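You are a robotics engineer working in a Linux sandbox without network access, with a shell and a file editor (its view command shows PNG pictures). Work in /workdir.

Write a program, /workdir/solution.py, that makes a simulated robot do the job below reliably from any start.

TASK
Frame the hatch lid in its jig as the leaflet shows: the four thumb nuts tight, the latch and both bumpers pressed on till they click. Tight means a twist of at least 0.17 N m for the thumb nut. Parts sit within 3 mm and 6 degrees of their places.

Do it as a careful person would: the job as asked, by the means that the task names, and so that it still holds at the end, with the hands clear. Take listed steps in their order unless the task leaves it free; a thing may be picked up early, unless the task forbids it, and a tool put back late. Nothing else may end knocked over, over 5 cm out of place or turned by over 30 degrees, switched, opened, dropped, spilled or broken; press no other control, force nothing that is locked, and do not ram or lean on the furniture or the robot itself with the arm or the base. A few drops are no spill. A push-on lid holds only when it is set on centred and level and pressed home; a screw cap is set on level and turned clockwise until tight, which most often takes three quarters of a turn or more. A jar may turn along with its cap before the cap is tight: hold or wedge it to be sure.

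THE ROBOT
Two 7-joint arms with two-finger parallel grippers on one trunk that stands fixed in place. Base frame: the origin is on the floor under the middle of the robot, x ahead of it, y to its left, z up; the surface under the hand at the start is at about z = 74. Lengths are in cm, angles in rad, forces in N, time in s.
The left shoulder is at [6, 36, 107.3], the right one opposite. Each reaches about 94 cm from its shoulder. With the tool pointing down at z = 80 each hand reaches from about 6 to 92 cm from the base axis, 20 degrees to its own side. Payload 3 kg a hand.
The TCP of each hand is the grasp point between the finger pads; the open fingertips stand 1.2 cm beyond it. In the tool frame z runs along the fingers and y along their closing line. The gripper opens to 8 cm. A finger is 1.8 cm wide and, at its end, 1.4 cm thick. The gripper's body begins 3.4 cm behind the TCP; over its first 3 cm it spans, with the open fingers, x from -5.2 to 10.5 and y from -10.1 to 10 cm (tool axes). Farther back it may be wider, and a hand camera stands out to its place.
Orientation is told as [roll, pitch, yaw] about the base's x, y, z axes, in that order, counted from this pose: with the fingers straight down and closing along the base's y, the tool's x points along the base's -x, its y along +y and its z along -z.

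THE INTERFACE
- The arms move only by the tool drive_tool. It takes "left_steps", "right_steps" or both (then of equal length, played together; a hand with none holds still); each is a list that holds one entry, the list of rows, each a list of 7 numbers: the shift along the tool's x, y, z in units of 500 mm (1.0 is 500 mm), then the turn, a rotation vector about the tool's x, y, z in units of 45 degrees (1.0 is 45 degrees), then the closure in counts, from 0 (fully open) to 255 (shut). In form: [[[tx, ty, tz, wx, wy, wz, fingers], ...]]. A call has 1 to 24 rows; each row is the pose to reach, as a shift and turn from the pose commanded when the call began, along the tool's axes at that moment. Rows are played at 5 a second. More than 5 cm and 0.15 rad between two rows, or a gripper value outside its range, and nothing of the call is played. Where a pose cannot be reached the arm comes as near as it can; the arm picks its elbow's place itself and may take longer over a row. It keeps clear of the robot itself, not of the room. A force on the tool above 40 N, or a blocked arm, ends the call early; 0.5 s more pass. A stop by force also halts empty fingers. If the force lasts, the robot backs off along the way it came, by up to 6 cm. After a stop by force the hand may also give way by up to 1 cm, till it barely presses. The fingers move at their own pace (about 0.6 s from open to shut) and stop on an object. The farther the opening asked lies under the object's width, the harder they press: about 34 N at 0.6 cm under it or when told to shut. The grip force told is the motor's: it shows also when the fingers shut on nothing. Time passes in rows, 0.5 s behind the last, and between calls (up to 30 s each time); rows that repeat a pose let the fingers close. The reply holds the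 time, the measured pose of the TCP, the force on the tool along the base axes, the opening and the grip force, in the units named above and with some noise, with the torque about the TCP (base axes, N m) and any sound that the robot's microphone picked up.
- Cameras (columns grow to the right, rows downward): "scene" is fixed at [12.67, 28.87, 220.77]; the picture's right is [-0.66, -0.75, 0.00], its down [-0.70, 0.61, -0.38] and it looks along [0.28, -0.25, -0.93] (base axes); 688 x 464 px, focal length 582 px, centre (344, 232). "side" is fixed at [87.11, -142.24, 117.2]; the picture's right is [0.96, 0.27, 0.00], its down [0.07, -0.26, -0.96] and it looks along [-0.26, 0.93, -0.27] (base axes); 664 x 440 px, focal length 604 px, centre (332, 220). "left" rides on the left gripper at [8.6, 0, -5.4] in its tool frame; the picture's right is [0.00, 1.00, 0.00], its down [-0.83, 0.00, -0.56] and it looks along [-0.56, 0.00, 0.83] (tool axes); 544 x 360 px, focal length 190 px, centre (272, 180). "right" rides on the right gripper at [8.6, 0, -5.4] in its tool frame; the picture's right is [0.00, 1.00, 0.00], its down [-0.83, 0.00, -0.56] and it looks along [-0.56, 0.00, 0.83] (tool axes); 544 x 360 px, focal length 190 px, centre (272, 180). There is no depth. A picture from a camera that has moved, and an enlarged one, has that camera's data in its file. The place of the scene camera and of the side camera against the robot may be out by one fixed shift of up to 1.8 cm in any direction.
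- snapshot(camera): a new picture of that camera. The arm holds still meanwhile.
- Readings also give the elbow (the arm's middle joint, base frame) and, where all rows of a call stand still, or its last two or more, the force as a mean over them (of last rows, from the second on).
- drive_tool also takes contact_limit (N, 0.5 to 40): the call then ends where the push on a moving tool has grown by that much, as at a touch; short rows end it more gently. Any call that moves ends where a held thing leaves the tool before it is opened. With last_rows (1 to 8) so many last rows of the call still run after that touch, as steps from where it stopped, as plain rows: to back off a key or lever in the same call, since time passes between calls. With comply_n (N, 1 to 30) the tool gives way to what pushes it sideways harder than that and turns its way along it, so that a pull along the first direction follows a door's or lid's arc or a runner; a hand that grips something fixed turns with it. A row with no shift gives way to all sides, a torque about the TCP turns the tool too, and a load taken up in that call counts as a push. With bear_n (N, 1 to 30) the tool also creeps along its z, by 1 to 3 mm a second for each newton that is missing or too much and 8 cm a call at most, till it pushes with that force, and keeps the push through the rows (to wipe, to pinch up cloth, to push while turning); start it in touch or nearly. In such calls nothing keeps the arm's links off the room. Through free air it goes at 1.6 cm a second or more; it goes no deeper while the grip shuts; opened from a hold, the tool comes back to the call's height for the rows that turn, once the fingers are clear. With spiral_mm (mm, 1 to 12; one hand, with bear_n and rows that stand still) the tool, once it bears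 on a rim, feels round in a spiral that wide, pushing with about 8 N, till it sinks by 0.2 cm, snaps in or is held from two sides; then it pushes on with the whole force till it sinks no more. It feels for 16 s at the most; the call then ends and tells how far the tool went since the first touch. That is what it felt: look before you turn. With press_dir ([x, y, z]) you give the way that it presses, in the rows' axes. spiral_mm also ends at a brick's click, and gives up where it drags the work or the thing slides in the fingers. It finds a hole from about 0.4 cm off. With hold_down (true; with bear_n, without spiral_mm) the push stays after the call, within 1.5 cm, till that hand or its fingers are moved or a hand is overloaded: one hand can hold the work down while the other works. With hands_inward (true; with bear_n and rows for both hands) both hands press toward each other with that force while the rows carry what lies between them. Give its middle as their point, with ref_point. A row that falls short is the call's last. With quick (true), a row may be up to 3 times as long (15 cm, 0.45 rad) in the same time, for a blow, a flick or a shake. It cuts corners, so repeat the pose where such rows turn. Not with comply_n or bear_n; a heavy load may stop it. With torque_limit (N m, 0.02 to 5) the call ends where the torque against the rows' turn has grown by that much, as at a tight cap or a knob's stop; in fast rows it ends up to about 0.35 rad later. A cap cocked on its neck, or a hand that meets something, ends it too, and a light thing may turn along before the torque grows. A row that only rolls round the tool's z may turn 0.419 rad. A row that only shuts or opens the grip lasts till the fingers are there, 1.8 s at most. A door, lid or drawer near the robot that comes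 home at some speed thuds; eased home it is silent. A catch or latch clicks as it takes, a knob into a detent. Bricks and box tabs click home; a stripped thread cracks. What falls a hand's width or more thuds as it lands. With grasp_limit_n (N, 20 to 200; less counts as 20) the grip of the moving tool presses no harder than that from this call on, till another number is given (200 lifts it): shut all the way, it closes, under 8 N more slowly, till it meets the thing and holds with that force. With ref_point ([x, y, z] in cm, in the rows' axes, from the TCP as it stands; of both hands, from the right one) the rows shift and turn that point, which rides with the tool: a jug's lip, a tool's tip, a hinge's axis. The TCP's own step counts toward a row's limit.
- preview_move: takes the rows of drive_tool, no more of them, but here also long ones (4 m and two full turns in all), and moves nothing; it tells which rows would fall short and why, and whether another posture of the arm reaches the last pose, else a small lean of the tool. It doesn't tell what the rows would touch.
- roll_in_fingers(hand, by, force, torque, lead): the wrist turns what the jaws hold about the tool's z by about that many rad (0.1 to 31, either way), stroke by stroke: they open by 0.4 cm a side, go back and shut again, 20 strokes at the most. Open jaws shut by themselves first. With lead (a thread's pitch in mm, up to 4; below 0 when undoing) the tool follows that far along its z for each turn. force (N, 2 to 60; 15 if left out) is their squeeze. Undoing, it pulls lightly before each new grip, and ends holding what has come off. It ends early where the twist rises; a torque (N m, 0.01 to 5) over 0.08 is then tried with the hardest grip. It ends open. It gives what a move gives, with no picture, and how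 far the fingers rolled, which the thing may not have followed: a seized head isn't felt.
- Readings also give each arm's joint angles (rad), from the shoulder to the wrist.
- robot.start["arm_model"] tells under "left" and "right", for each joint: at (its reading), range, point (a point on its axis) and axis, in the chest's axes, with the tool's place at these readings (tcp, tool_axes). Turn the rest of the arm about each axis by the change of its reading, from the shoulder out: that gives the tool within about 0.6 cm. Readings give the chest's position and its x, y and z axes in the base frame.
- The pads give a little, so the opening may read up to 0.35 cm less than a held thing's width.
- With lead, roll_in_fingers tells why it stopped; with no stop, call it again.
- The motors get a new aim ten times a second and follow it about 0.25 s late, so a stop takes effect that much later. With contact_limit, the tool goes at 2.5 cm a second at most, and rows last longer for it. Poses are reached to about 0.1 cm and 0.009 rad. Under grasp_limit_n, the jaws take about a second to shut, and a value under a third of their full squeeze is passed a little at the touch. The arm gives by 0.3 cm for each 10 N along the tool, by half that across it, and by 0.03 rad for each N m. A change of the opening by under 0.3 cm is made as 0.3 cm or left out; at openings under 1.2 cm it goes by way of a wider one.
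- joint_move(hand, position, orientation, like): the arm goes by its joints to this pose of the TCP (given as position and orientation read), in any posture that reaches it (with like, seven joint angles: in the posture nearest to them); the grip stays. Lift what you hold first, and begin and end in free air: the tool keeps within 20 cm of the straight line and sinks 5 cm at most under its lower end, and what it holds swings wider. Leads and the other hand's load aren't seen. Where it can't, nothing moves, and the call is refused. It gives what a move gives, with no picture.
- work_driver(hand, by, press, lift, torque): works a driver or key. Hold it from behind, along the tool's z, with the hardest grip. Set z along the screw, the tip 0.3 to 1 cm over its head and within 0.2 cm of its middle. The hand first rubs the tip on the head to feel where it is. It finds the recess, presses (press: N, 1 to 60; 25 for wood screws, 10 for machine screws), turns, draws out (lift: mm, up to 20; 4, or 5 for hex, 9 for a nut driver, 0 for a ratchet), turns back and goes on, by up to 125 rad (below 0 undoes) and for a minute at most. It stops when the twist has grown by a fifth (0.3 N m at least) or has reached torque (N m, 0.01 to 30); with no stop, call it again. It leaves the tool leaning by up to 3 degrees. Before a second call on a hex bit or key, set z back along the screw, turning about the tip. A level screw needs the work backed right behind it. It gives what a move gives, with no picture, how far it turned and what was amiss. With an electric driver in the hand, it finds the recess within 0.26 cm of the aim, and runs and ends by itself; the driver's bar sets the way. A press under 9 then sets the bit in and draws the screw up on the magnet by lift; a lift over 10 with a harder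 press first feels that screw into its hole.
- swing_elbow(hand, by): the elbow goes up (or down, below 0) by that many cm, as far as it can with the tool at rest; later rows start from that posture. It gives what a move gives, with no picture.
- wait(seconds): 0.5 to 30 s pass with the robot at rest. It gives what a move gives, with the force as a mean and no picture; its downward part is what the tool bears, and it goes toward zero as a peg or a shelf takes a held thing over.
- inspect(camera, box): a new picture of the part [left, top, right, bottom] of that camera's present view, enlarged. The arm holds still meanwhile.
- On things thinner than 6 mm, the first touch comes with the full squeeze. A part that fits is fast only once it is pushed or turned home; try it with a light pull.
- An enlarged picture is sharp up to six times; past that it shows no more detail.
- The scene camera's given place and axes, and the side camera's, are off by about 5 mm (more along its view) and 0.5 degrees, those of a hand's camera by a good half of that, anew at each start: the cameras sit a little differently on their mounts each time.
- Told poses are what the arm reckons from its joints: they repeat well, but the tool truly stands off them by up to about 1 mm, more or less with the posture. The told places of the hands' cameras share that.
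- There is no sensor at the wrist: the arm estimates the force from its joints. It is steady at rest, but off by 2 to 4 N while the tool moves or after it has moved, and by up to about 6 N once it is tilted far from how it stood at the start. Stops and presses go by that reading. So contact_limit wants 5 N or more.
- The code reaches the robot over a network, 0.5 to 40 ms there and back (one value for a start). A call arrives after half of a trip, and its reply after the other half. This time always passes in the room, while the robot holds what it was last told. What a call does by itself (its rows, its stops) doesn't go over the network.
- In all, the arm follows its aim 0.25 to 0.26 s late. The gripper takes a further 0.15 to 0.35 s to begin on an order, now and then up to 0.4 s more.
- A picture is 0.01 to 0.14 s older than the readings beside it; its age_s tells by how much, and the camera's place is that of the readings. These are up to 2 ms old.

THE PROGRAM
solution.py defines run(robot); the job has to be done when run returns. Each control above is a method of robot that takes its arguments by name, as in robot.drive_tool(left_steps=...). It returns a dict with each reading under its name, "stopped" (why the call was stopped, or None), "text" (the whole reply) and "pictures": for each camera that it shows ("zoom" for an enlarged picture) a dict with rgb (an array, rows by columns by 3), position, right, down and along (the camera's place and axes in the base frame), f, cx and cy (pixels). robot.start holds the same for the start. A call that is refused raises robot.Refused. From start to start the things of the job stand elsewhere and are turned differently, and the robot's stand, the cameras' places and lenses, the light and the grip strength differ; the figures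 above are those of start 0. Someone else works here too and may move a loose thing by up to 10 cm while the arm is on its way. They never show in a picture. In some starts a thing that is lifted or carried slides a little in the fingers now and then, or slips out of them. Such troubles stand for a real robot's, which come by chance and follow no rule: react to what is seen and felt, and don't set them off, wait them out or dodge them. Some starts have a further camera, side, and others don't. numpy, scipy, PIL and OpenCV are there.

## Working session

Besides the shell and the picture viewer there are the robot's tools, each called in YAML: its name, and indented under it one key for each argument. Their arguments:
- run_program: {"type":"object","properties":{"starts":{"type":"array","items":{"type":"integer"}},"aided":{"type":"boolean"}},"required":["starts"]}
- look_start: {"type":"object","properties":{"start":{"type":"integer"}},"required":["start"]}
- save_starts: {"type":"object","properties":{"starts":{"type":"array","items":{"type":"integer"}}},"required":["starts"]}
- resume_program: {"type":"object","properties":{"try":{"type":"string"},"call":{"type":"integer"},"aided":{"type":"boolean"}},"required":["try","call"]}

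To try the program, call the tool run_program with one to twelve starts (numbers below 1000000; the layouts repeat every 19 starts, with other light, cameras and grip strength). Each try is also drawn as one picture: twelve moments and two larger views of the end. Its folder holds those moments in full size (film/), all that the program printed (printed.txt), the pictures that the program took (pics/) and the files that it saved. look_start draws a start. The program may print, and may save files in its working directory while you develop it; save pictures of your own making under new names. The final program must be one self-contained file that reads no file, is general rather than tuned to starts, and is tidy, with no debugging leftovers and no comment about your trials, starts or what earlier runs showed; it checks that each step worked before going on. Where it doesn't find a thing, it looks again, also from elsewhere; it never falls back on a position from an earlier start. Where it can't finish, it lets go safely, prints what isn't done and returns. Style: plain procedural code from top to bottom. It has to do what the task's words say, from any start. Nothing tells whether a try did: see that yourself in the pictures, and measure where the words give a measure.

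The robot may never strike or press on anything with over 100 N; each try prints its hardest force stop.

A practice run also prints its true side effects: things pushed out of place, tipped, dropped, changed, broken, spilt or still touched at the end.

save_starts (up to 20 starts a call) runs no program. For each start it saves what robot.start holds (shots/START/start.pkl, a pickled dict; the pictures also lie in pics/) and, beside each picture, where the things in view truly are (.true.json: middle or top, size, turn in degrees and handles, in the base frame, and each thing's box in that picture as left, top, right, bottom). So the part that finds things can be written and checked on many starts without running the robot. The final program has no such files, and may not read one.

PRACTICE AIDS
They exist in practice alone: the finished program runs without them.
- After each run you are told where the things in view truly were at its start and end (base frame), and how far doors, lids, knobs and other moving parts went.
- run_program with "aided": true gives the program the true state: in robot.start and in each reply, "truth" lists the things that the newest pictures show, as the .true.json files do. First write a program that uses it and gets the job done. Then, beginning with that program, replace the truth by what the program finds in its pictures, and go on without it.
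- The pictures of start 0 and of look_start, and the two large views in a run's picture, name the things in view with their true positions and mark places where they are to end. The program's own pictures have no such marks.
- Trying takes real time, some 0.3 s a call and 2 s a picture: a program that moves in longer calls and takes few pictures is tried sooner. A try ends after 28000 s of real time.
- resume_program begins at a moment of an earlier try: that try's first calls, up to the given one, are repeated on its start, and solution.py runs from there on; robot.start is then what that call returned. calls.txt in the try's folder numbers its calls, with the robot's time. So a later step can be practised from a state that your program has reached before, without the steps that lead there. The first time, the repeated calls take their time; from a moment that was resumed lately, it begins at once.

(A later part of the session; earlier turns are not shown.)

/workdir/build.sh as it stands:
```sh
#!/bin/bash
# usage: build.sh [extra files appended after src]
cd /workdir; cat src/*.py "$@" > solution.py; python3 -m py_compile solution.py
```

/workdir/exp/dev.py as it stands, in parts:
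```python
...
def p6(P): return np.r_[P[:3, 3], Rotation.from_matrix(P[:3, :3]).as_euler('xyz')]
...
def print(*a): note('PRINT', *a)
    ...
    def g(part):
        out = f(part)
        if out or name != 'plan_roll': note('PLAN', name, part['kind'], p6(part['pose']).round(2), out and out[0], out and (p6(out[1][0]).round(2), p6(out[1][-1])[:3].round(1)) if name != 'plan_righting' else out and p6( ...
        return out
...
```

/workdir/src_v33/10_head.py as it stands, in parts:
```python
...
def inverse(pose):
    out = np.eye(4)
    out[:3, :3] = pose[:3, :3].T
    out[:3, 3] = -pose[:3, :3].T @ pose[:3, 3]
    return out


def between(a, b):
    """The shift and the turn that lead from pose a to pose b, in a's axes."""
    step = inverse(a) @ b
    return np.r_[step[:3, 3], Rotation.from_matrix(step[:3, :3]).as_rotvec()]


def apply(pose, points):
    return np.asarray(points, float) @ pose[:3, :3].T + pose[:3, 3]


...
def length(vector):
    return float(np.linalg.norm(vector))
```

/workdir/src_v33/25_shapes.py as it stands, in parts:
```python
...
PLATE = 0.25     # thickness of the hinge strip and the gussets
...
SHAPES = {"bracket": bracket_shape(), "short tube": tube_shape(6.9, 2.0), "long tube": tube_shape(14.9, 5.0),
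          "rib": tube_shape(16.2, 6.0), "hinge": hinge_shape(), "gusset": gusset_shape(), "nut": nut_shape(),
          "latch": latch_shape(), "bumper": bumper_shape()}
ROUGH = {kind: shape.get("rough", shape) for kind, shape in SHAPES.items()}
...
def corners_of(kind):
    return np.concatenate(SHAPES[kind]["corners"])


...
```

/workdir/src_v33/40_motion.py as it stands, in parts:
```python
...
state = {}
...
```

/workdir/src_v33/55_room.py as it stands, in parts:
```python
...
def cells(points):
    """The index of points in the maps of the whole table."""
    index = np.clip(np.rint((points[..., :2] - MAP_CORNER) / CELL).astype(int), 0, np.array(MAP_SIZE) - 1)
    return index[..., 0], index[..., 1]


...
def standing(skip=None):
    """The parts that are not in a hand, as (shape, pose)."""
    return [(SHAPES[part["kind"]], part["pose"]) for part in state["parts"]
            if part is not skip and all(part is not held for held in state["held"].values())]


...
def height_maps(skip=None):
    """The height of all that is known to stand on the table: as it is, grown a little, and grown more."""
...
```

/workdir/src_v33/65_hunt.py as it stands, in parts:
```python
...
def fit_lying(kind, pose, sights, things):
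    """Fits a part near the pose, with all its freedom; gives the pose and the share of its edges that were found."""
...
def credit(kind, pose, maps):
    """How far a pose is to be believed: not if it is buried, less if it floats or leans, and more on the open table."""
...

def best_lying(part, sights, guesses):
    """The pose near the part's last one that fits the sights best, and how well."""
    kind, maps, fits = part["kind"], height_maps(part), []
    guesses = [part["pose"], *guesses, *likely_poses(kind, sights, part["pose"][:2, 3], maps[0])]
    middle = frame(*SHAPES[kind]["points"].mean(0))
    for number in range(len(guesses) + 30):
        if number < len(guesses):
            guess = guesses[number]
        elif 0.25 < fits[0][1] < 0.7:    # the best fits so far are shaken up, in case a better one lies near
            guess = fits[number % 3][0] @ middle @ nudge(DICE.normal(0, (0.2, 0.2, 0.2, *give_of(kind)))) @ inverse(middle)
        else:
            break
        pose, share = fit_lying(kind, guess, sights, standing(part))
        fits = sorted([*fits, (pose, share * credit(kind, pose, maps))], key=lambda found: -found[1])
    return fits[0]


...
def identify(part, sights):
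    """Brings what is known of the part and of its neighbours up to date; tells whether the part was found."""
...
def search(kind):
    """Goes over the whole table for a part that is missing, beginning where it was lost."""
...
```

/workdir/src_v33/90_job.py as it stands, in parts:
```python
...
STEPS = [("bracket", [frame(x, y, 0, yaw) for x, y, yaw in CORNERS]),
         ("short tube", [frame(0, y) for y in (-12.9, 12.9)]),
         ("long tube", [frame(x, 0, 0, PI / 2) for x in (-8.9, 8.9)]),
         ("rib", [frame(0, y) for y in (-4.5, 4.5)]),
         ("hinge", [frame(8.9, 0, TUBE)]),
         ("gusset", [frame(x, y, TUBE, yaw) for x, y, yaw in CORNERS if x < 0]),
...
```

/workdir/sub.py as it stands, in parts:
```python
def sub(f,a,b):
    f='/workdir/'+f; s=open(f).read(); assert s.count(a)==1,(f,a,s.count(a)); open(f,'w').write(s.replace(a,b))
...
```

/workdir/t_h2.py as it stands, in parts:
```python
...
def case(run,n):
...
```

View /tmp/m.png

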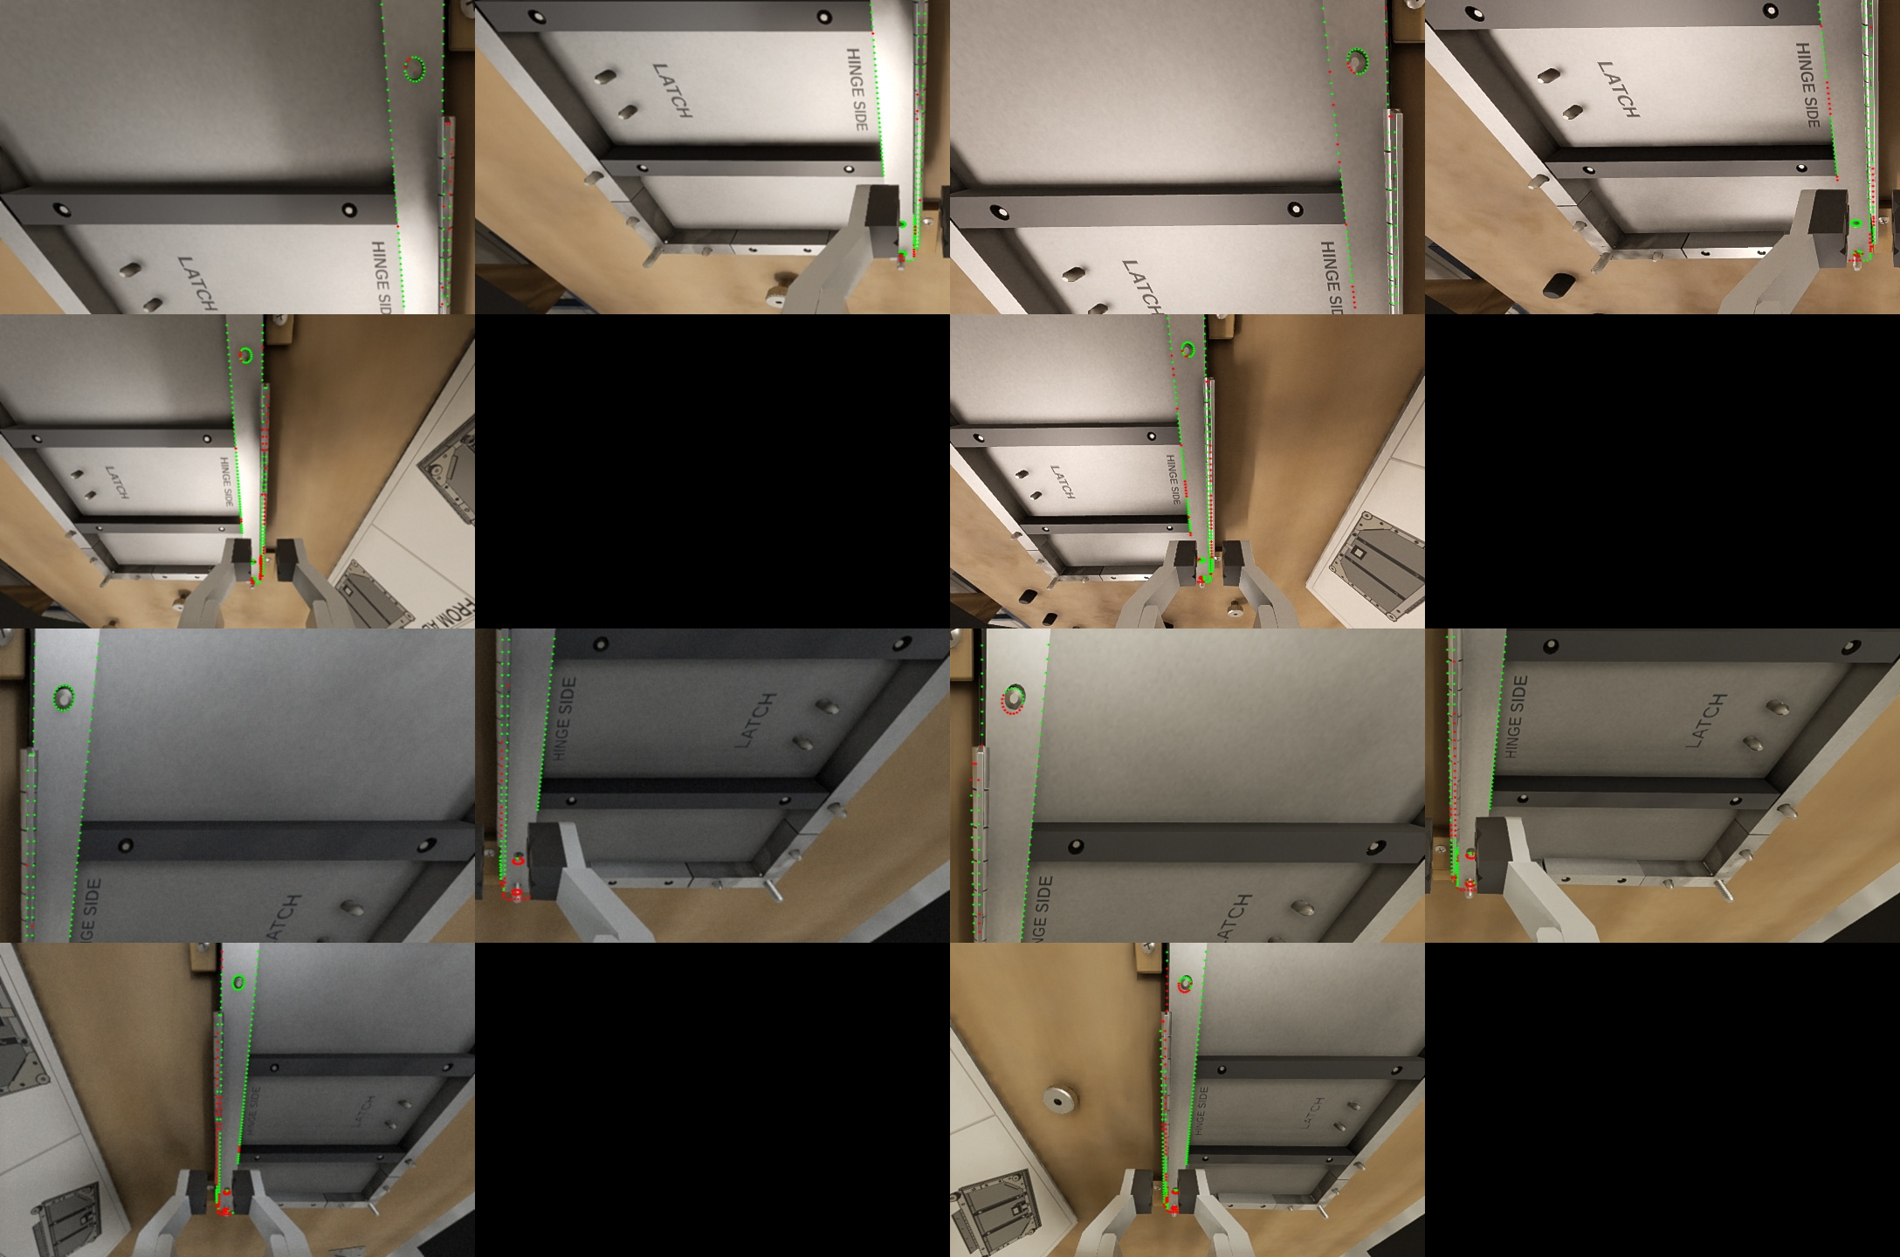

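View /tmp/m2.png

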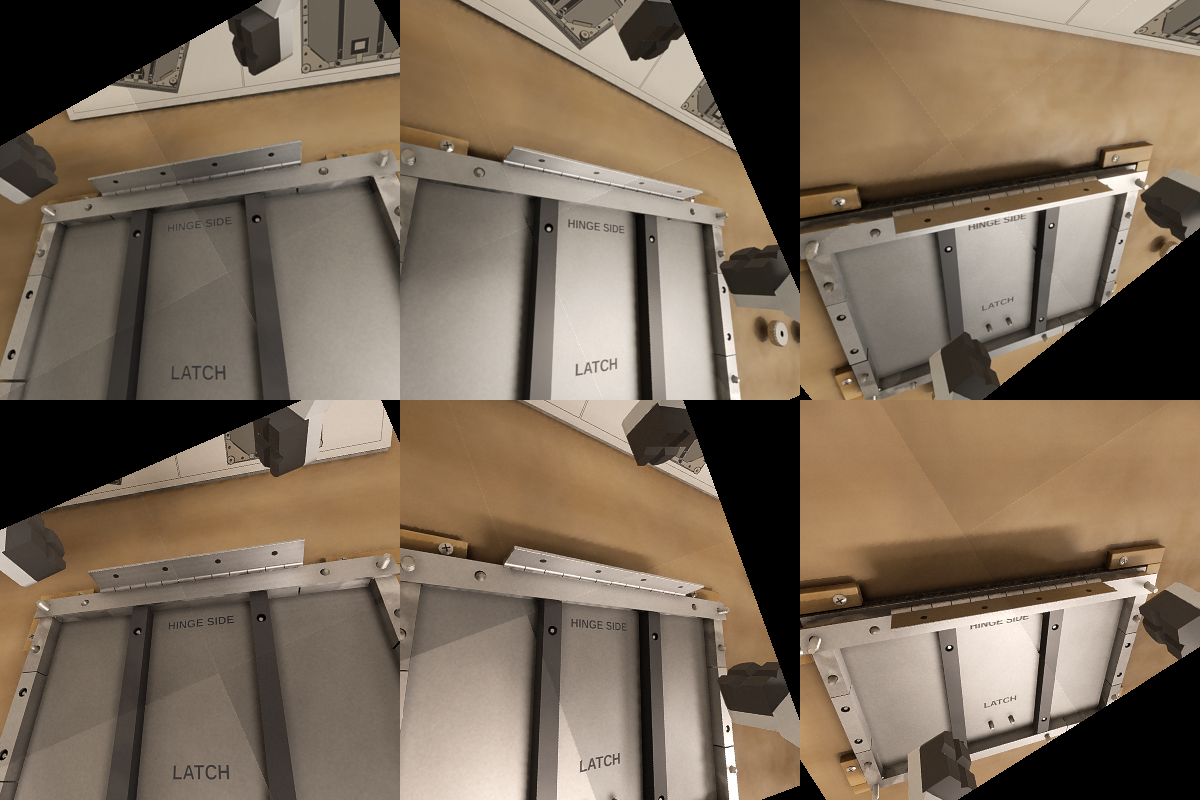

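```bash
cd /workdir && diff -r src_v32 src_v33; python3 - <<'E'
import glob,re,ast
for d in sorted(glob.glob('runs/02[29]_*')+glob.glob('runs/03[23]_*')):
    L=open(d+'/log.txt').read().split('\n'); on=False; out=[]
    for l in L:
        if 'PLAN hinge' in l:
            on=l.endswith('True'); m=re.search(r'hinge (\w).*grip (\[.*?\])',l); g=ast.literal_eval(m[2]); out=[m[1],f'g{g[0]:.2f},{g[1]:.0f},{g[2]:.1f},r{abs(g[3]):.2f},p{g[4]:.1f}']
        elif on and 'move thread_on' in l:
            e=ast.literal_eval(re.search(r'err (\[.*?\])',l)[1]); F=ast.literal_eval(re.search(r'F (\[.*?\])',l)[1]); out.append(f'm{e[2]:.2f} F{F[0]:.0f},{F[2]:.0f}'+('S' if 'STOP' in l else ''))
        elif on and 'spiral' in l: out.append('SP')
        elif on and 'see_seated' in l:
            e=ast.literal_eval(re.search(r' d (\[.*?\])',l)[1]); out.append(f'=> z{e[2]:.2f} ends{abs(e[3])*12.9:.2f} p{e[4]:.3f} q'+l.split(' q ')[1][:4]); print(d[5:].replace('_start',':'),*out); on=False
E
sed -n 1,200p src/40_motion.py | grep -n -A22 'def set_fingers'; grep -n -B1 -A14 'PINCHES =' src/70_plan.py; grep -n -A4 'def opening_for' src/*.py; grep -n 'ROOM' src/70_plan.py
```

```text
diff -r src_v32/65_hunt.py src_v33/65_hunt.py
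138c138,139
<     if np.mean(over[1] > 0.15) < 0.25 or maps[0][cells(points)].max() > state["table"] + 6:
---
>     thin = (SHAPES[kind]["face_z"] == PLATE) & (maps[1][cells(points)] < state["lid"][2, 3] + 0.05)
>     if np.mean(over[1] + 0.3 * thin > 0.15) < 0.25 or maps[0][cells(points)].max() > state["table"] + 6:
022:58 l g1.05,0,2.2,r3.14,p0.0 m-0.16 F1,5 => z0.12 ends0.05 p-0.006 q0.59
022:59 l g1.05,2,2.4,r3.14,p0.3 m-0.62 F-2,2S SP => z-0.04 ends0.00 p-0.007 q0.73
022:60 l g1.05,0,2.2,r3.14,p0.0 m-0.17 F0,4 => z0.16 ends0.05 p-0.016 q0.69
022:62 r g1.05,0,2.2,r3.14,p0.0 m0.02 F0,-1 => z-0.00 ends0.03 p-0.011 q0.7 
022:63 l g1.05,0,2.2,r3.14,p0.0 m-0.76 F-1,3S SP => z0.11 ends0.00 p-0.012 q0.72
022:64 r g1.05,0,2.2,r3.14,p0.0 m0.00 F1,-1 => z0.01 ends0.00 p0.006 q0.74
022:67 r g1.05,0,2.2,r3.14,p0.0 m-0.02 F-0,1 => z0.06 ends0.13 p-0.002 q0.7 
022:68 l g1.05,0,2.2,r3.14,p0.0 m-0.07 F-2,0 => z0.01 ends0.08 p-0.004 q0.71
022:69 l g1.05,0,2.2,r3.14,p0.0 m-0.05 F-1,2 => z0.08 ends0.08 p-0.009 q0.69
022:70 l g1.05,4,2.5,r3.14,p0.4 m0.00 F-0,0 => z0.01 ends0.00 p-0.004 q0.74
022:71 r g1.05,-0,2.4,r3.14,p0.3 m-0.01 F-0,1 => z-0.07 ends0.05 p0.004 q0.63
022:72 r g1.05,0,2.2,r3.14,p0.0 m0.01 F0,0 => z-0.04 ends0.05 p-0.004 q0.58
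029:103 l g1.05,0,2.2,r3.14,p0.0 m-0.05 F-1,1 => z0.05 ends0.04 p-0.009 q0.66
029:104 l g1.05,0,2.2,r3.14,p0.0 m-0.02 F-0,-0 => z0.04 ends0.08 p-0.011 q0.78
029:105 r g1.05,0,2.2,r3.14,p0.0 m-0.03 F-0,3 => z0.14 ends0.06 p0.014 q0.64
029:92 l g1.05,0,2.2,r3.14,p0.0 m-0.06 F-2,0 => z0.07 ends0.06 p-0.011 q0.67
029:93 l g1.05,0,2.2,r3.14,p0.0 m-0.01 F0,1 => z0.04 ends0.04 p-0.008 q0.75
029:94 r g1.05,0,2.2,r3.14,p0.0 m-0.07 F-0,0 => z-0.01 ends0.04 p-0.011 q0.69
029:95 r g1.05,0,2.2,r3.14,p0.0 m-1.31 F-1,0S SP => z-0.01 ends0.03 p0.000 q0.6 
032:106 l g1.05,0,2.2,r3.14,p0.0 m-0.01 F-2,1 => z-0.06 ends0.03 p-0.013 q0.69
032:107 l g1.05,0,2.2,r3.14,p0.0 m-0.06 F-1,0 => z0.07 ends0.05 p-0.010 q0.73
032:108 l g1.05,4,2.5,r3.14,p0.4 m-0.09 F1,2 m-0.04 F0,-1 m-0.00 F1,-0 => z0.03 ends0.05 p0.015 q0.6 
032:109 r g1.05,0,2.2,r3.14,p0.0 m-0.04 F0,0 => z-0.04 ends0.03 p-0.010 q0.67
032:110 r g1.05,0,2.2,r3.14,p0.0 m-0.01 F-1,2 => z-0.02 ends0.01 p-0.002 q0.67
032:111 l g1.05,0,2.2,r3.14,p0.0 m-0.01 F-0,0 => z0.02 ends0.00 p-0.013 q0.73
032:114 r g1.05,0,2.2,r3.14,p0.0 m-0.20 F-1,3 => z0.13 ends0.09 p0.011 q0.68
032:116 l g1.05,4,2.3,r3.14,p0.1 m0.00 F1,-0 => z0.00 ends0.03 p0.001 q0.6 
032:119 l g1.05,0,2.2,r3.14,p0.0 m-0.01 F0,1 => z0.02 ends0.06 p-0.010 q0.72
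032:124 r g1.05,0,2.2,r3.14,p0.0 m-0.01 F-1,-1 => z-0.07 ends0.01 p0.004 q0.71
032:130 l g1.05,0,2.2,r3.14,p0.0 m-0.01 F-0,0 => z0.00 ends0.04 p-0.003 q0.72
032:135 l g1.05,2,2.4,r3.14,p0.3 m-0.03 F0,4 => z-0.01 ends0.00 p0.013 q0.68
033:112 l g1.05,0,2.2,r3.14,p0.0 m-0.14 F-0,1 => z0.09 ends0.08 p-0.010 q0.66
033:113 r g1.05,0,2.2,r3.14,p0.0 m-1.14 F0,1S SP => z0.47 ends0.32 p0.008 q0.56
033:115 l g1.05,0,2.2,r3.14,p0.0 m-0.21 F0,4 => z0.08 ends0.05 p0.034 q0.64
033:117 l g0.84,0,2.5,r2.90,p0.0 m-0.05 F2,1 => z0.11 ends0.19 p-0.005 q0.64
033:117 l g1.05,0,2.2,r3.14,p0.0 m-0.01 F1,2 => z-0.01 ends0.05 p-0.012 q0.75
033:118 r g1.05,0,2.2,r3.14,p0.0 m-0.05 F0,-0 => z0.23 ends0.17 p-0.016 q0.6 
033:120 l g1.05,0,2.2,r3.14,p0.0 m-0.02 F0,-0 => z0.02 ends0.03 p-0.009 q0.74
033:121 r g1.05,0,2.2,r3.14,p0.0 m0.04 F-1,-1 => z-0.06 ends0.01 p-0.007 q0.72
033:122 l g1.05,0,2.2,r3.14,p0.0 m-0.72 F-1,2S SP => z0.12 ends0.03 p-0.015 q0.77
033:123 l g1.05,0,2.2,r3.14,p0.0 m-1.19 F-0,2S SP m0.03 F0,1 m-0.12 F-2,4 => z-0.01 ends0.00 p-0.002 q0.6 
033:125 l g1.05,0,2.2,r3.14,p0.0 m-0.13 F-0,1 => z-0.09 ends0.00 p-0.000 q0.63
033:126 l g1.05,0,2.2,r3.14,p0.0 m-0.23 F-2,6 => z0.13 ends0.12 p-0.002 q0.66
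033:126 l g1.05,0,2.2,r3.14,p0.0 m-0.12 F0,1 => z0.10 ends0.03 p-0.006 q0.65
033:127 l g1.05,4,2.5,r3.14,p0.4 m-0.11 F1,3 => z0.04 ends0.00 p-0.001 q0.69
140:def set_fingers(hand, opening):
141-    choose_opening(hand, opening)
142-    play(hand, [state["aim"][hand]])
143-
144-
145-def width(hand):
146-    return float(reading(hand, "gripper_width"))
147-
148-
149-def holds(hand, kind):
150-    return width(hand) > 0.3 * PINCHES[kind][0]
151-
152-
153-# ------------------------------------------------------------------ the hand cameras
154-
155-def camera_pose(picture):
156-    pose = np.eye(4)
157-    pose[:3, :3] = Rotation.from_matrix(np.array([picture["right"], picture["down"], picture["along"]]).T).as_matrix()
158-    pose[:3, 3] = picture["position"]
159-    return pose
160-
161-
162-def take(hand, box):
7-ALL_ROUND = [(0, 0, yaw, 0) for yaw in np.arange(8) * PI / 8]
8:PINCHES = {
9-    "bracket": (TUBE, 0.3, [(s * np.cos(yaw), s * np.sin(yaw), yaw, 0.4 * (s - 2.2))
10-                            for yaw in (0, PI / 2) for s in (2.2, 3.2, 4.3)]),
11-    "short tube": (TUBE, 0.3, [(s, 0, 0, 0.4 * abs(s)) for s in (0, -1.2, 1.2, -2.4, 2.4)]),
12-    "long tube": (TUBE, 0.3, [(s, 0, 0, 0.4 * abs(s)) for s in (0, -2, 2, -4, 4, -6, 6)]),
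13-    "rib": (TUBE, 0.3, [(s, 0, 0, 0.4 * abs(s)) for s in (0, -2, 2, -4, 4, -6, 6)]),
14-    "hinge": (0.2, 1.0, [(1.05, s, PI / 2, 0.4 * abs(s)) for s in (0, -2, 2, -4, 4, -6, 6)]),
15-    "gusset": (0.2, 0.45, [((4.15 - s) / 2 ** 0.5, (4.15 + s) / 2 ** 0.5, -PI / 4, 0.6 * abs(s)) for s in (0, -1.2, 1.2)]),
16-    "nut": (2.48, 0.65, ALL_ROUND),
17-    "latch": (4.0, 1.45, [(0, 0, 0, 0)]),
18-    "bumper": (1.69, 0.35, ALL_ROUND + [(0.45 * np.cos(yaw), 0.45 * np.sin(yaw), yaw, 2) for yaw in np.arange(16) * PI / 8])}
19-# Where a part that has fallen over may be pinched: a point, and the part's axis along which the fingers close.
20:FALLEN_PINCHES = {"nut": [((0, 0, 1.38), 1), ((0, 0, 0.9), 2)], "bumper": [((0, 0, 0.75), 1), ((0, 0, 0.72), 2)],
21-                  "latch": [((0, 0, 1.35), 1), ((0, 0, 1.35), 2), ((0, 1.75, 1.2), 0), ((0, -1.75, 1.2), 0)],
22-                  "hinge": [((x, y, z), axis) for x, z, axis in ((-0.4, 0.12, 2), (1.05, 2.0, 0)) for y in (0, -3, 3, -6, 6)]}
23-SHANK_PINCH = ((0, 0, 0.1), 1)    # of a nut that lies on its head
24-# Where the fingertips may bear on a part to drag it.
25-TOUCHES = {"bracket": [(0.3, 0.3, TUBE), (2.2, 0, TUBE), (0, 2.2, TUBE)], "gusset": [(1.4, 1.4, PLATE)],
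26-           "hinge": [(-0.4, y, PLATE) for y in (0, -5, 5)], "nut": [(0, 0, 1.77)], "latch": [(0, 0, 2.8)],
27-           "bumper": [(0, 0, 1.44)], **{kind: [(x, 0, TUBE) for x, *_ in PINCHES[kind][2]] for kind in TUBES}}
28-LEANS = (0, 0.14, -0.14, 0.28, -0.28, 0.42, -0.42, 0.55)
29-ROLLS = (0, 0.13, -0.13, 0.24, -0.24)
30-DICE = np.random.default_rng(0)    # varies the choice of grip after a setback
31-PICK_ROOM, DROP_ROOM = 1.0, 0.7    # how much wider than the part the fingers open, to take it and to let it go
32-
33-
34-def opening_for(kind, room):
src/70_plan.py:34:def opening_for(kind, room):
src/70_plan.py-35-    return max(PINCHES[kind][0] + room, 1.4)
src/70_plan.py-36-
src/70_plan.py-37-
src/70_plan.py-38-def grips_of(kind):
31:PICK_ROOM, DROP_ROOM = 1.0, 0.7    # how much wider than the part the fingers open, to take it and to let it go
47:        dip = 0.85 * abs(np.sin(lean)) + max((opening_for(kind, PICK_ROOM) / 2 + 1.4) * abs(np.sin(roll)) - 0.17, 0)
64:    cost = effort(hand, poses, opening_for(kind, DROP_ROOM), maps) + 0.04 * (inward * poses[..., :2, 0]).sum(-1)
101:    opening, carries, known = opening_for(kind, PICK_ROOM), [], []
136:    opening, leans, ends = opening_for(kind, PICK_ROOM), np.arange(-0.6, 0.85, 0.05), leaning(np.arange(-0.5, 0.95, 0.05))
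161:    opening, middle = opening_for(kind, PICK_ROOM), corners_of(kind).mean(0)
224:            gripping = min((effort(hand, shift @ flat @ taken, opening_for(kind, PICK_ROOM) + 0.5, without) + costs).min()
```

```bash
cd /workdir && cat t_h2.py | head -30; cat > t_seat.py <<'E'
# usage: t_seat.py RUN:N ... -> how the seat hypothesis fares in a hunt's sights
from t_h2 import *
for a in sys.argv[1:]:
    run,n=a.split(':')[:2]; part,sights=case(run,int(n)); kind=(a.split(':')+[part['kind']])[2]
    for slot in dict(STEPS)[kind]:
        seat=state['lid']@slot
        pose,share=fit_lying(kind,seat,sights,standing(part))
        print(a,kind,np.round(between(seat,pose),3).tolist(),round(share,2),'cr',credit(kind,pose,height_maps(part)), 'fitted' if any('slot' in p and p['kind']==kind for p in state['parts']) else '')
E
python3 t_seat.py 033_start126:482 033_start126:498 033_start126:513 033_start126:533 033_start126:549 033_start117:441 033_start118:440 033_start113:425 033_start115:453; ls runs/0[23]*/lost*.pkl | wc -l; grep -l "hunt hinge" runs/*/log.txt; grep -h "hunt hinge" runs/02[3-9]*/log.txt runs/03[0-2]*/log.txt | cut -c1-130 | head -40
```

```text
from off import *
def p6(P): return np.r_[P[:3, 3], Rotation.from_matrix(P[:3, :3]).as_euler('xyz')].round(2).tolist()
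def case(run,n):
    part,sights,*rest=pickle.load(open(f'runs/{run}/lost{n:04d}.pkl','rb'))
    if rest:
        state.update(rest[0]); return part,sights
    st=[s for s in sorted(glob.glob(f'runs/{run}/state*.pkl')) if int(s[-8:-4])<=n][-1]; state.update(pickle.load(open(st,'rb')))
    old=[eval(l.split('->')[1].split(']')[0]+']') for l in open(f'runs/{run}/log.txt') if l.startswith(f'[{n} ') and '-> [' in l]
    state['parts']=[p for p in state['parts'] if not(p['kind']==part['kind'] and (np.abs(p['pose']-part['pose']).max()<1e-6 or old and length(p['pose'][:2,3]-old[0][:2])<.4))]
    prev=[s for s in sorted(glob.glob(f'runs/{run}/state*.pkl')) if int(s[-8:-4])<n]
    if prev:
        P=pickle.load(open(prev[-1],'rb'))['parts']
        state['parts']=[p for p in state['parts'] if 'merit' not in p or any(q['kind']==p['kind'] and length(q['pose'][:2,3]-p['pose'][:2,3])<1 for q in P)]
    return part,sights
def mk(p): 
    P=np.eye(4); P[:3,:3]=Rotation.from_euler('xyz',p[3:]).as_matrix(); P[:3,3]=p[:3]; return P
if __name__=='__main__':
  for run,n,true in (('022_start72',153,[51.93,-11.6,75.0,0,0,.4]),('022_start64',944,[61.82,-24.05,74.88,3.05,1.53,-1.33])):
    me,sights=case(run,n); k=me['kind']
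    pose,share=fit_lying(k,mk(true),sights,standing(me)); print('true',p6(pose),share,[round(fit(SHAPES[k],pose,v,(0.12,.12,.12,0,0,0),(.05,.05,.05,.01,.01,.01))[1],2) for v in sights], state['lid'][2,3])
    for g in likely_poses(k,sights,me['pose'][:2,3],height_maps(me)[0]):
        p,s=fit_lying(k,g,sights,standing(me)); print('  ',p6(g),p6(p),round(s,2))
    ims=[draw(min(vs,key=lambda v:length(project(v,pose[:3,3])[0]-(272,180))),SHAPES[k],pose,k=2) for vs in sights]
    cs=[project(min(vs,key=lambda v:length(project(v,pose[:3,3])[0]-(272,180))),apply(pose,SHAPES[k]['points']).mean(0))[0]*2 for vs in sights]
    Image.fromarray(np.hstack([np.array(Image.fromarray(im).crop((c[0]-210,c[1]-180,c[0]+210,c[1]+180))) for im,c in zip(ims,cs)])).save(f'/tmp/c{n}.png')
  W=Image.new('RGB',(1260,720)); W.paste(Image.open('/tmp/c153.png'),(0,0)); W.paste(Image.open('/tmp/c944.png'),(0,360)); W.save('/tmp/m.png')
033_start126:482 hinge [0.017, 0.033, -0.129, 0.002, -0.001, -0.002] 0.62 cr 0.0 
033_start126:498 hinge [0.017, 0.033, -0.118, 0.001, 0.004, -0.003] 0.62 cr 0.0 
033_start126:513 hinge [0.042, 0.053, -0.126, 0.001, -0.0, -0.002] 0.69 cr 0.0 
033_start126:533 hinge [-0.077, 0.031, -0.146, 0.005, 0.003, 0.001] 0.6 cr 0.0 
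033_start126:549 hinge [-0.084, 0.053, -0.161, 0.002, 0.013, 0.0] 0.62 cr 0.0 
033_start117:441 hinge [0.047, 0.068, 0.096, 0.0, 0.1, -0.0] 0.63 cr 1.0 
033_start118:440 hinge [0.047, -0.109, -0.067, -0.001, -0.0, 0.002] 0.66 cr 1.0 
033_start113:425 hinge [-0.144, -0.153, -0.046, 0.0, -0.003, 0.001] 0.7 cr 1.0 
033_start115:453 hinge [-0.524, -0.118, 0.043, -0.004, -0.1, 0.009] 0.36 cr 1.0 
566
runs/022_start71/log.txt
runs/023_start73/log.txt
runs/023_start74/log.txt
runs/023_start75/log.txt
runs/023_start76/log.txt
runs/023_start80/log.txt
runs/023_start84/log.txt
runs/023_start85/log.txt
runs/029_start104/log.txt
runs/030_start84/log.txt
runs/030_start85/log.txt
runs/033_start113/log.txt
runs/033_start115/log.txt
runs/033_start117/log.txt
runs/033_start118/log.txt
runs/033_start126/log.txt
[863 1566s] PRINT hunt hinge [73.7, 5.4, 78.0] -> [69.74, 6.71, 76.14, 0.0, 0.0, 0.08] 0.73
[1489 2215s] PRINT hunt hinge [73.9, 14.2, 78.0] -> [69.63, 11.61, 76.02, -0.0, 0.0, -0.0] 0.78
[698 1523s] PRINT hunt hinge [57.4, -2.3, 78.2] -> [54.13, -1.74, 75.69, -0.07, 0.05, 0.16] 0.41
[714 1592s] PRINT hunt hinge [55.1, -0.0, 74.0] -> [52.32, 0.13, 76.54, -0.14, 1.23, 0.04] 0.54
[739 1671s] PRINT hunt hinge [52.3, 0.1, 76.5] -> [52.17, 0.14, 76.46, -0.17, 1.24, 0.02] 0.46
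[757 1739s] PRINT hunt hinge [54.1, -1.3, 74.0] -> [52.77, 1.04, 76.94, -0.05, 0.01, 0.18] 0.38
[773 1812s] PRINT hunt hinge [45.9, -7.5, 74.0] -> [52.83, -3.44, 74.67, -0.05, -0.4, 0.19] 0.52
[790 1885s] PRINT hunt hinge [45.9, 9.8, 74.0] -> [50.08, 1.81, 74.93, -0.01, -0.29, -3.13] 0.38
[807 1956s] PRINT hunt hinge [62.9, -7.5, 74.0] -> [53.86, -0.74, 75.35, -0.05, 0.16, 0.17] 0.37
[825 2001s] PRINT hunt hinge [62.9, 9.8, 74.0] -> [52.56, 1.98, 74.65, -0.06, 0.51, 0.15] 0.4
[841 2043s] PRINT hunt hinge [45.9, -24.8, 74.0] -> [56.62, -16.47, 75.66, 0.04, 0.13, -2.94] 0.23
[857 2101s] PRINT hunt hinge [62.9, -24.8, 74.0] -> [63.26, -19.04, 74.86, 0.01, 0.33, 1.44] 0.29
[874 2137s] PRINT hunt hinge [45.9, 27.2, 74.0] -> [52.9, 14.97, 74.56, -0.01, 0.1, 1.57] 0.25
[891 2213s] PRINT hunt hinge [79.9, -7.5, 74.0] -> [85.17, -5.54, 75.2, 0.0, 0.27, -3.1] 0.41
[909 2291s] PRINT hunt hinge [62.9, 27.2, 74.0] -> [58.86, 15.53, 74.32, -0.03, -0.77, 1.6] 0.48
[925 2379s] PRINT hunt hinge [79.9, 9.8, 74.0] -> [84.44, 4.65, 75.44, -0.0, -0.87, -3.09] 0.52
[943 2470s] PRINT hunt hinge [79.9, -24.8, 74.0] -> [67.88, -18.36, 73.78, 0.12, 0.35, -1.65] 0.42
[960 2524s] PRINT hunt hinge [79.9, 27.2, 74.0] -> [85.83, 15.59, 74.48, -0.0, -0.2, 0.05] 0.24
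[977 2605s] PRINT hunt hinge [45.9, -42.2, 74.0] -> [35.22, -41.87, 74.23, -0.0, -0.66, 3.14] 0.36
[993 2653s] PRINT hunt hinge [62.9, -42.2, 74.0] -> [73.59, -30.41, 76.67, 0.11, -0.05, -1.79] 0.15
[1010 2756s] PRINT hunt hinge [45.9, 44.5, 74.0] -> [35.15, 35.68, 74.32, 0.0, -0.62, 3.14] 0.33
[1026 2809s] PRINT hunt hinge [62.9, 44.5, 74.0] -> [62.77, 52.51, 74.42, 0.05, 0.1, -0.22] 0.16
[1044 2850s] PRINT hunt hinge [79.9, -42.2, 74.0] -> [68.21, -30.43, 77.27, -0.13, -0.27, -0.71] 0.17
[1061 2897s] PRINT hunt hinge [79.9, 44.5, 74.0] -> [77.21, 37.78, 74.37, 0.03, -0.36, 2.96] 0.14
[1078 3004s] PRINT hunt hinge [45.9, -59.5, 74.0] -> [35.25, -48.21, 73.51, 0.0, 0.12, 3.14] 0.33
[1096 3051s] PRINT hunt hinge [62.9, -59.5, 74.0] -> [50.44, -54.46, 78.23, -0.1, 0.14, -0.95] 0.1
[1112 3102s] PRINT hunt hinge [79.9, -59.5, 74.0] -> [73.14, -70.81, 78.54, 0.09, -0.1, 0.26] 0.05
[1132 3192s] PRINT hunt hinge [58.4, 2.4, 74.0] -> [53.62, -0.85, 75.79, -0.06, -0.38, 0.2] 0.47
[1149 3306s] PRINT hunt hinge [58.4, -3.6, 74.0] -> [52.24, 0.85, 73.85, 0.05, -0.3, -2.98] 0.46
[1167 3398s] PRINT hunt hinge [58.4, 13.7, 74.0] -> [63.21, 14.73, 74.45, 0.0, 0.0, 1.57] 0.35
[1184 3504s] PRINT hunt hinge [75.4, -3.6, 74.0] -> [71.93, -1.81, 74.67, -0.0, -0.07, -0.0] 0.42
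[1202 3605s] PRINT hunt hinge [75.4, 13.7, 74.0] -> [84.63, 6.54, 75.03, -0.01, 0.2, -3.1] 0.39
[1219 3666s] PRINT hunt hinge [41.4, -3.6, 74.0] -> [52.17, -4.67, 76.83, 0.07, -0.71, -3.01] 0.46
[1234 3711s] PRINT hunt hinge [58.4, -21.0, 74.0] -> [63.35, -19.01, 74.98, -0.0, -0.11, -1.84] 0.22
[1251 3785s] PRINT hunt hinge [41.4, 13.7, 74.0] -> [51.98, 2.04, 74.96, 0.0, -0.51, -0.0] 0.41
[1269 3890s] PRINT hunt hinge [75.4, -21.0, 74.0] -> [64.07, -18.61, 75.38, 0.09, -0.05, 1.52] 0.36
[1285 3984s] PRINT hunt hinge [41.4, -21.0, 74.0] -> [35.17, -27.57, 73.95, -0.0, -0.34, 3.14] 0.4
[1302 4029s] PRINT hunt hinge [58.4, 31.0, 74.0] -> [58.83, 18.87, 76.91, 0.12, 0.06, 1.42] 0.17
[1319 4064s] PRINT hunt hinge [75.4, 31.0, 74.0] -> [62.73, 18.89, 76.69, 0.08, 0.21, 1.38] 0.19
[1336 4126s] PRINT hunt hinge [41.4, 31.0, 74.0] -> [35.16, 21.16, 74.37, 0.02, -0.67, 3.13] 0.4
```

```bash
cd /workdir; nproc; cat > t_seat2.py <<'E'
from t_h2 import *
from multiprocessing import Pool
def one(f):
    run=f.split('/')[1]; n=int(f[-8:-4]); out=[]
    try: part,sights=case(run,n)
    except Exception as e: return []
    done=lambda k:[p for p in state['parts'] if 'slot' in p and p['kind']==k]
    if len(done('long tube'))<2 or done('nut'): return []
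    for kind in ('hinge','gusset'):
        for slot in dict(STEPS)[kind]:
            seat=state['lid']@slot
            if length(seat[:2,3]-part['pose'][:2,3])>13: continue
            there=[p for p in done(kind) if np.abs(p['slot']-slot).max()<1e-6]
            me=there[0] if there else part
            pose,share=fit_lying(kind,seat,sights,standing(me))
            out.append((kind,bool(there),round(share,2),run+':'+str(n),part['kind'],round(between(seat,pose)[2],2)))
    return out
fs=[f for f in sorted(glob.glob('runs/02[89]*/lost*.pkl')+glob.glob('runs/03*/lost*.pkl'))]
with Pool(4) as p: R=sum(p.map(one,fs,1),[])
for kind in ('hinge','gusset'):
    for there in (True,False):
        r=sorted([x for x in R if x[:2]==(kind,there)],key=lambda x:x[2])
        print(kind,there,len(r),[x[2] for x in r]); 
        if not there: print('   ',r[-10:])
        else: print('   z',[x[5] for x in r])
E
OMP_NUM_THREADS=1 timeout 550 python3 t_seat2.py 2>&1 | cut -c1-900
```

```text
2
hinge True 2 [0.64, 0.65]
   z [np.float64(-0.01), np.float64(-0.02)]
hinge False 16 [0.29, 0.34, 0.37, 0.38, 0.4, 0.43, 0.6, 0.62, 0.62, 0.62, 0.62, 0.63, 0.66, 0.69, 0.7, 0.72]
    [('hinge', False, 0.6, '033_start126:533', 'hinge', np.float64(-0.15)), ('hinge', False, 0.62, '030_start85:682', 'hinge', np.float64(0.01)), ('hinge', False, 0.62, '033_start126:482', 'hinge', np.float64(-0.13)), ('hinge', False, 0.62, '033_start126:498', 'hinge', np.float64(-0.12)), ('hinge', False, 0.62, '033_start126:549', 'hinge', np.float64(-0.16)), ('hinge', False, 0.63, '033_start117:441', 'hinge', np.float64(0.1)), ('hinge', False, 0.66, '033_start118:440', 'hinge', np.float64(-0.07)), ('hinge', False, 0.69, '033_start126:513', 'hinge', np.float64(-0.13)), ('hinge', False, 0.7, '033_start113:425', 'hinge',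 np.float64(-0.05)), ('hinge', False, 0.72, '030_start84:693', 'hinge', np.float64(-0.01))]
gusset True 2 [0.65, 0.71]
   z [np.float64(-0.01), np.float64(-0.09)]
gusset False 19 [0.21, 0.22, 0.27, 0.3, 0.3, 0.31, 0.31, 0.32, 0.32, 0.33, 0.34, 0.34, 0.35, 0.35, 0.36, 0.37, 0.39, 0.42, 0.44]
    [('gusset', False, 0.33, '030_start86:643', 'rib', np.float64(-0.62)), ('gusset', False, 0.34, '030_start74:741', 'gusset', np.float64(-0.24)), ('gusset', False, 0.34, '030_start84:603', 'rib', np.float64(-0.28)), ('gusset', False, 0.35, '030_start75:593', 'rib', np.float64(-0.26)), ('gusset', False, 0.35, '030_start84:488', 'rib', np.float64(-0.2)), ('gusset', False, 0.36, '030_start84:434', 'rib', np.float64(-0.23)), ('gusset', False, 0.37, '029_start104:459', 'hinge', np.float64(-0.25)), ('gusset', False, 0.39, '030_start85:710', 'gusset', np.float64(-0.18)), ('gusset', False, 0.42, '030_start85:592', 'rib', np.float64(-0.09)), ('gusset', False, 0.44, '030_start85:571', 'rib', np.float64(-0.2))]
```

```bash
cd /workdir && python3 - <<'E'
from sub import *
sub('src/65_hunt.py','''    thin = (SHAPES[kind]["face_z"] == PLATE) & (maps[1][cells(points)] < state["lid"][2, 3] + 0.05)
''','''    thin = SHAPES[kind]["face_z"] == PLATE
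''')
E
./build.sh exp/dev.py; cat off.py | head -12; cat > t_thin.py <<'E'
from t_h2 import *
from multiprocessing import Pool
G=identify.__globals__; _bl=G['best_lying']; R={}
def bl(part,sights,g):
    R['out']=_bl(part,sights,g); R['maps']=height_maps(part); return R['out']
G['best_lying']=bl
def one(a):
    run,n,old=a; part,sights=case(run,n)
    if length(part['pose'][:2,3]-state['lid'][:2,3])>22: return
    ok=identify(part,sights); pose,share=R['out']; kind=part['kind']
    pts=apply(pose,np.r_[ROUGH[kind]['points'],corners_of(kind)]); m=R['maps'][1][cells(pts)]
    was=np.mean(pts[:,2]-m+0.3*(m<state['lid'][2,3]+.05)>0.15)<0.25
    print(run[:3],run[9:],n,kind,'OK' if ok else '--',round(share,2),'NEWLY-ALLOWED '+str(p6(inverse(state['lid'])@pose))+' old '+old if was else '',flush=True)
jobs=[]
for f in sorted(glob.glob('runs/02[3-9]*/log.txt')+glob.glob('runs/03*/log.txt'),reverse=True):
    k=0
    for l in open(f):
        if 'hunt hinge' in l or 'hunt gusset' in l:
            n=int(l[1:].split()[0]); run=f.split('/')[1]
            if glob.glob(f'runs/{run}/lost{n:04d}.pkl') and k<8: jobs.append((run,n,l.split()[-1])); k+=1
print(len(jobs),flush=True)
def safe(a):
    try: one(a)
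    except Exception as e: print(a,'ERR',repr(e)[:60],flush=True)
with Pool(2) as p: p.map(safe,jobs,1)
E
OMP_NUM_THREADS=1 python3 t_thin.py > /tmp/thin.txt 2>&1; wc -l /tmp/thin.txt; grep -E 'NEWLY|ERR' /tmp/thin.txt | cut -c1-150 | head -40
```

```text
import pickle,glob,json,time,sys
for f in sorted(glob.glob('/workdir/src/*.py')): exec(compile(open(f).read(),f,'exec'))
from PIL import Image
from mont import mont
def survey_views(s):
    V=pickle.load(open(glob.glob(f'/workdir/runs/00[67]_start{s}/survey.pkl')[0],'rb'))
    H=hand_shape(8.0)
    for v in V: v['hand']=[(H,v['tool'])]
    return V
def truth(s):
    return json.load(open(f'/workdir/shots/{s}/pics/000_scene.true.json'))['things']
def draw(view,shape,pose,things=(),k=2,im=None):
29 /tmp/thin.txt
033 126 498 hinge OK 0.62 NEWLY-ALLOWED [8.92, 0.03, 1.15, 0.0, 0.0, -0.0] old 0.45
033 126 513 hinge OK 0.69 NEWLY-ALLOWED [8.94, 0.05, 1.14, 0.0, -0.0, -0.0] old 0.53
033 126 533 hinge OK 0.61 NEWLY-ALLOWED [8.79, 0.02, 1.04, 0.01, 0.05, -0.0] old 0.44
('023_start76', 1618, '0.44') ERR AttributeError("'NoneType' object has no attribute 'update'"
('023_start76', 1636, '0.44') ERR AttributeError("'NoneType' object has no attribute 'update'"
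('023_start76', 1652, '0.4') ERR AttributeError("'NoneType' object has no attribute 'update'"
('023_start76', 1669, '0.53') ERR AttributeError("'NoneType' object has no attribute 'update'"
('023_start76', 1707, '0.48') ERR AttributeError("'NoneType' object has no attribute 'update'"
('023_start76', 1723, '0.56') ERR AttributeError("'NoneType' object has no attribute 'update'"
('023_start76', 1759, '0.51') ERR AttributeError("'NoneType' object has no attribute 'update'"
('023_start76', 1775, '0.44') ERR AttributeError("'NoneType' object has no attribute 'update'"
('023_start75', 714, '0.54') ERR AttributeError("'NoneType' object has no attribute 'update'"
('023_start75', 757, '0.38') ERR AttributeError("'NoneType' object has no attribute 'update'"
('023_start75', 773, '0.52') ERR AttributeError("'NoneType' object has no attribute 'update'"
('023_start75', 790, '0.38') ERR AttributeError("'NoneType' object has no attribute 'update'"
('023_start75', 807, '0.37') ERR AttributeError("'NoneType' object has no attribute 'update'"
('023_start75', 825, '0.4') ERR AttributeError("'NoneType' object has no attribute 'update'"
```

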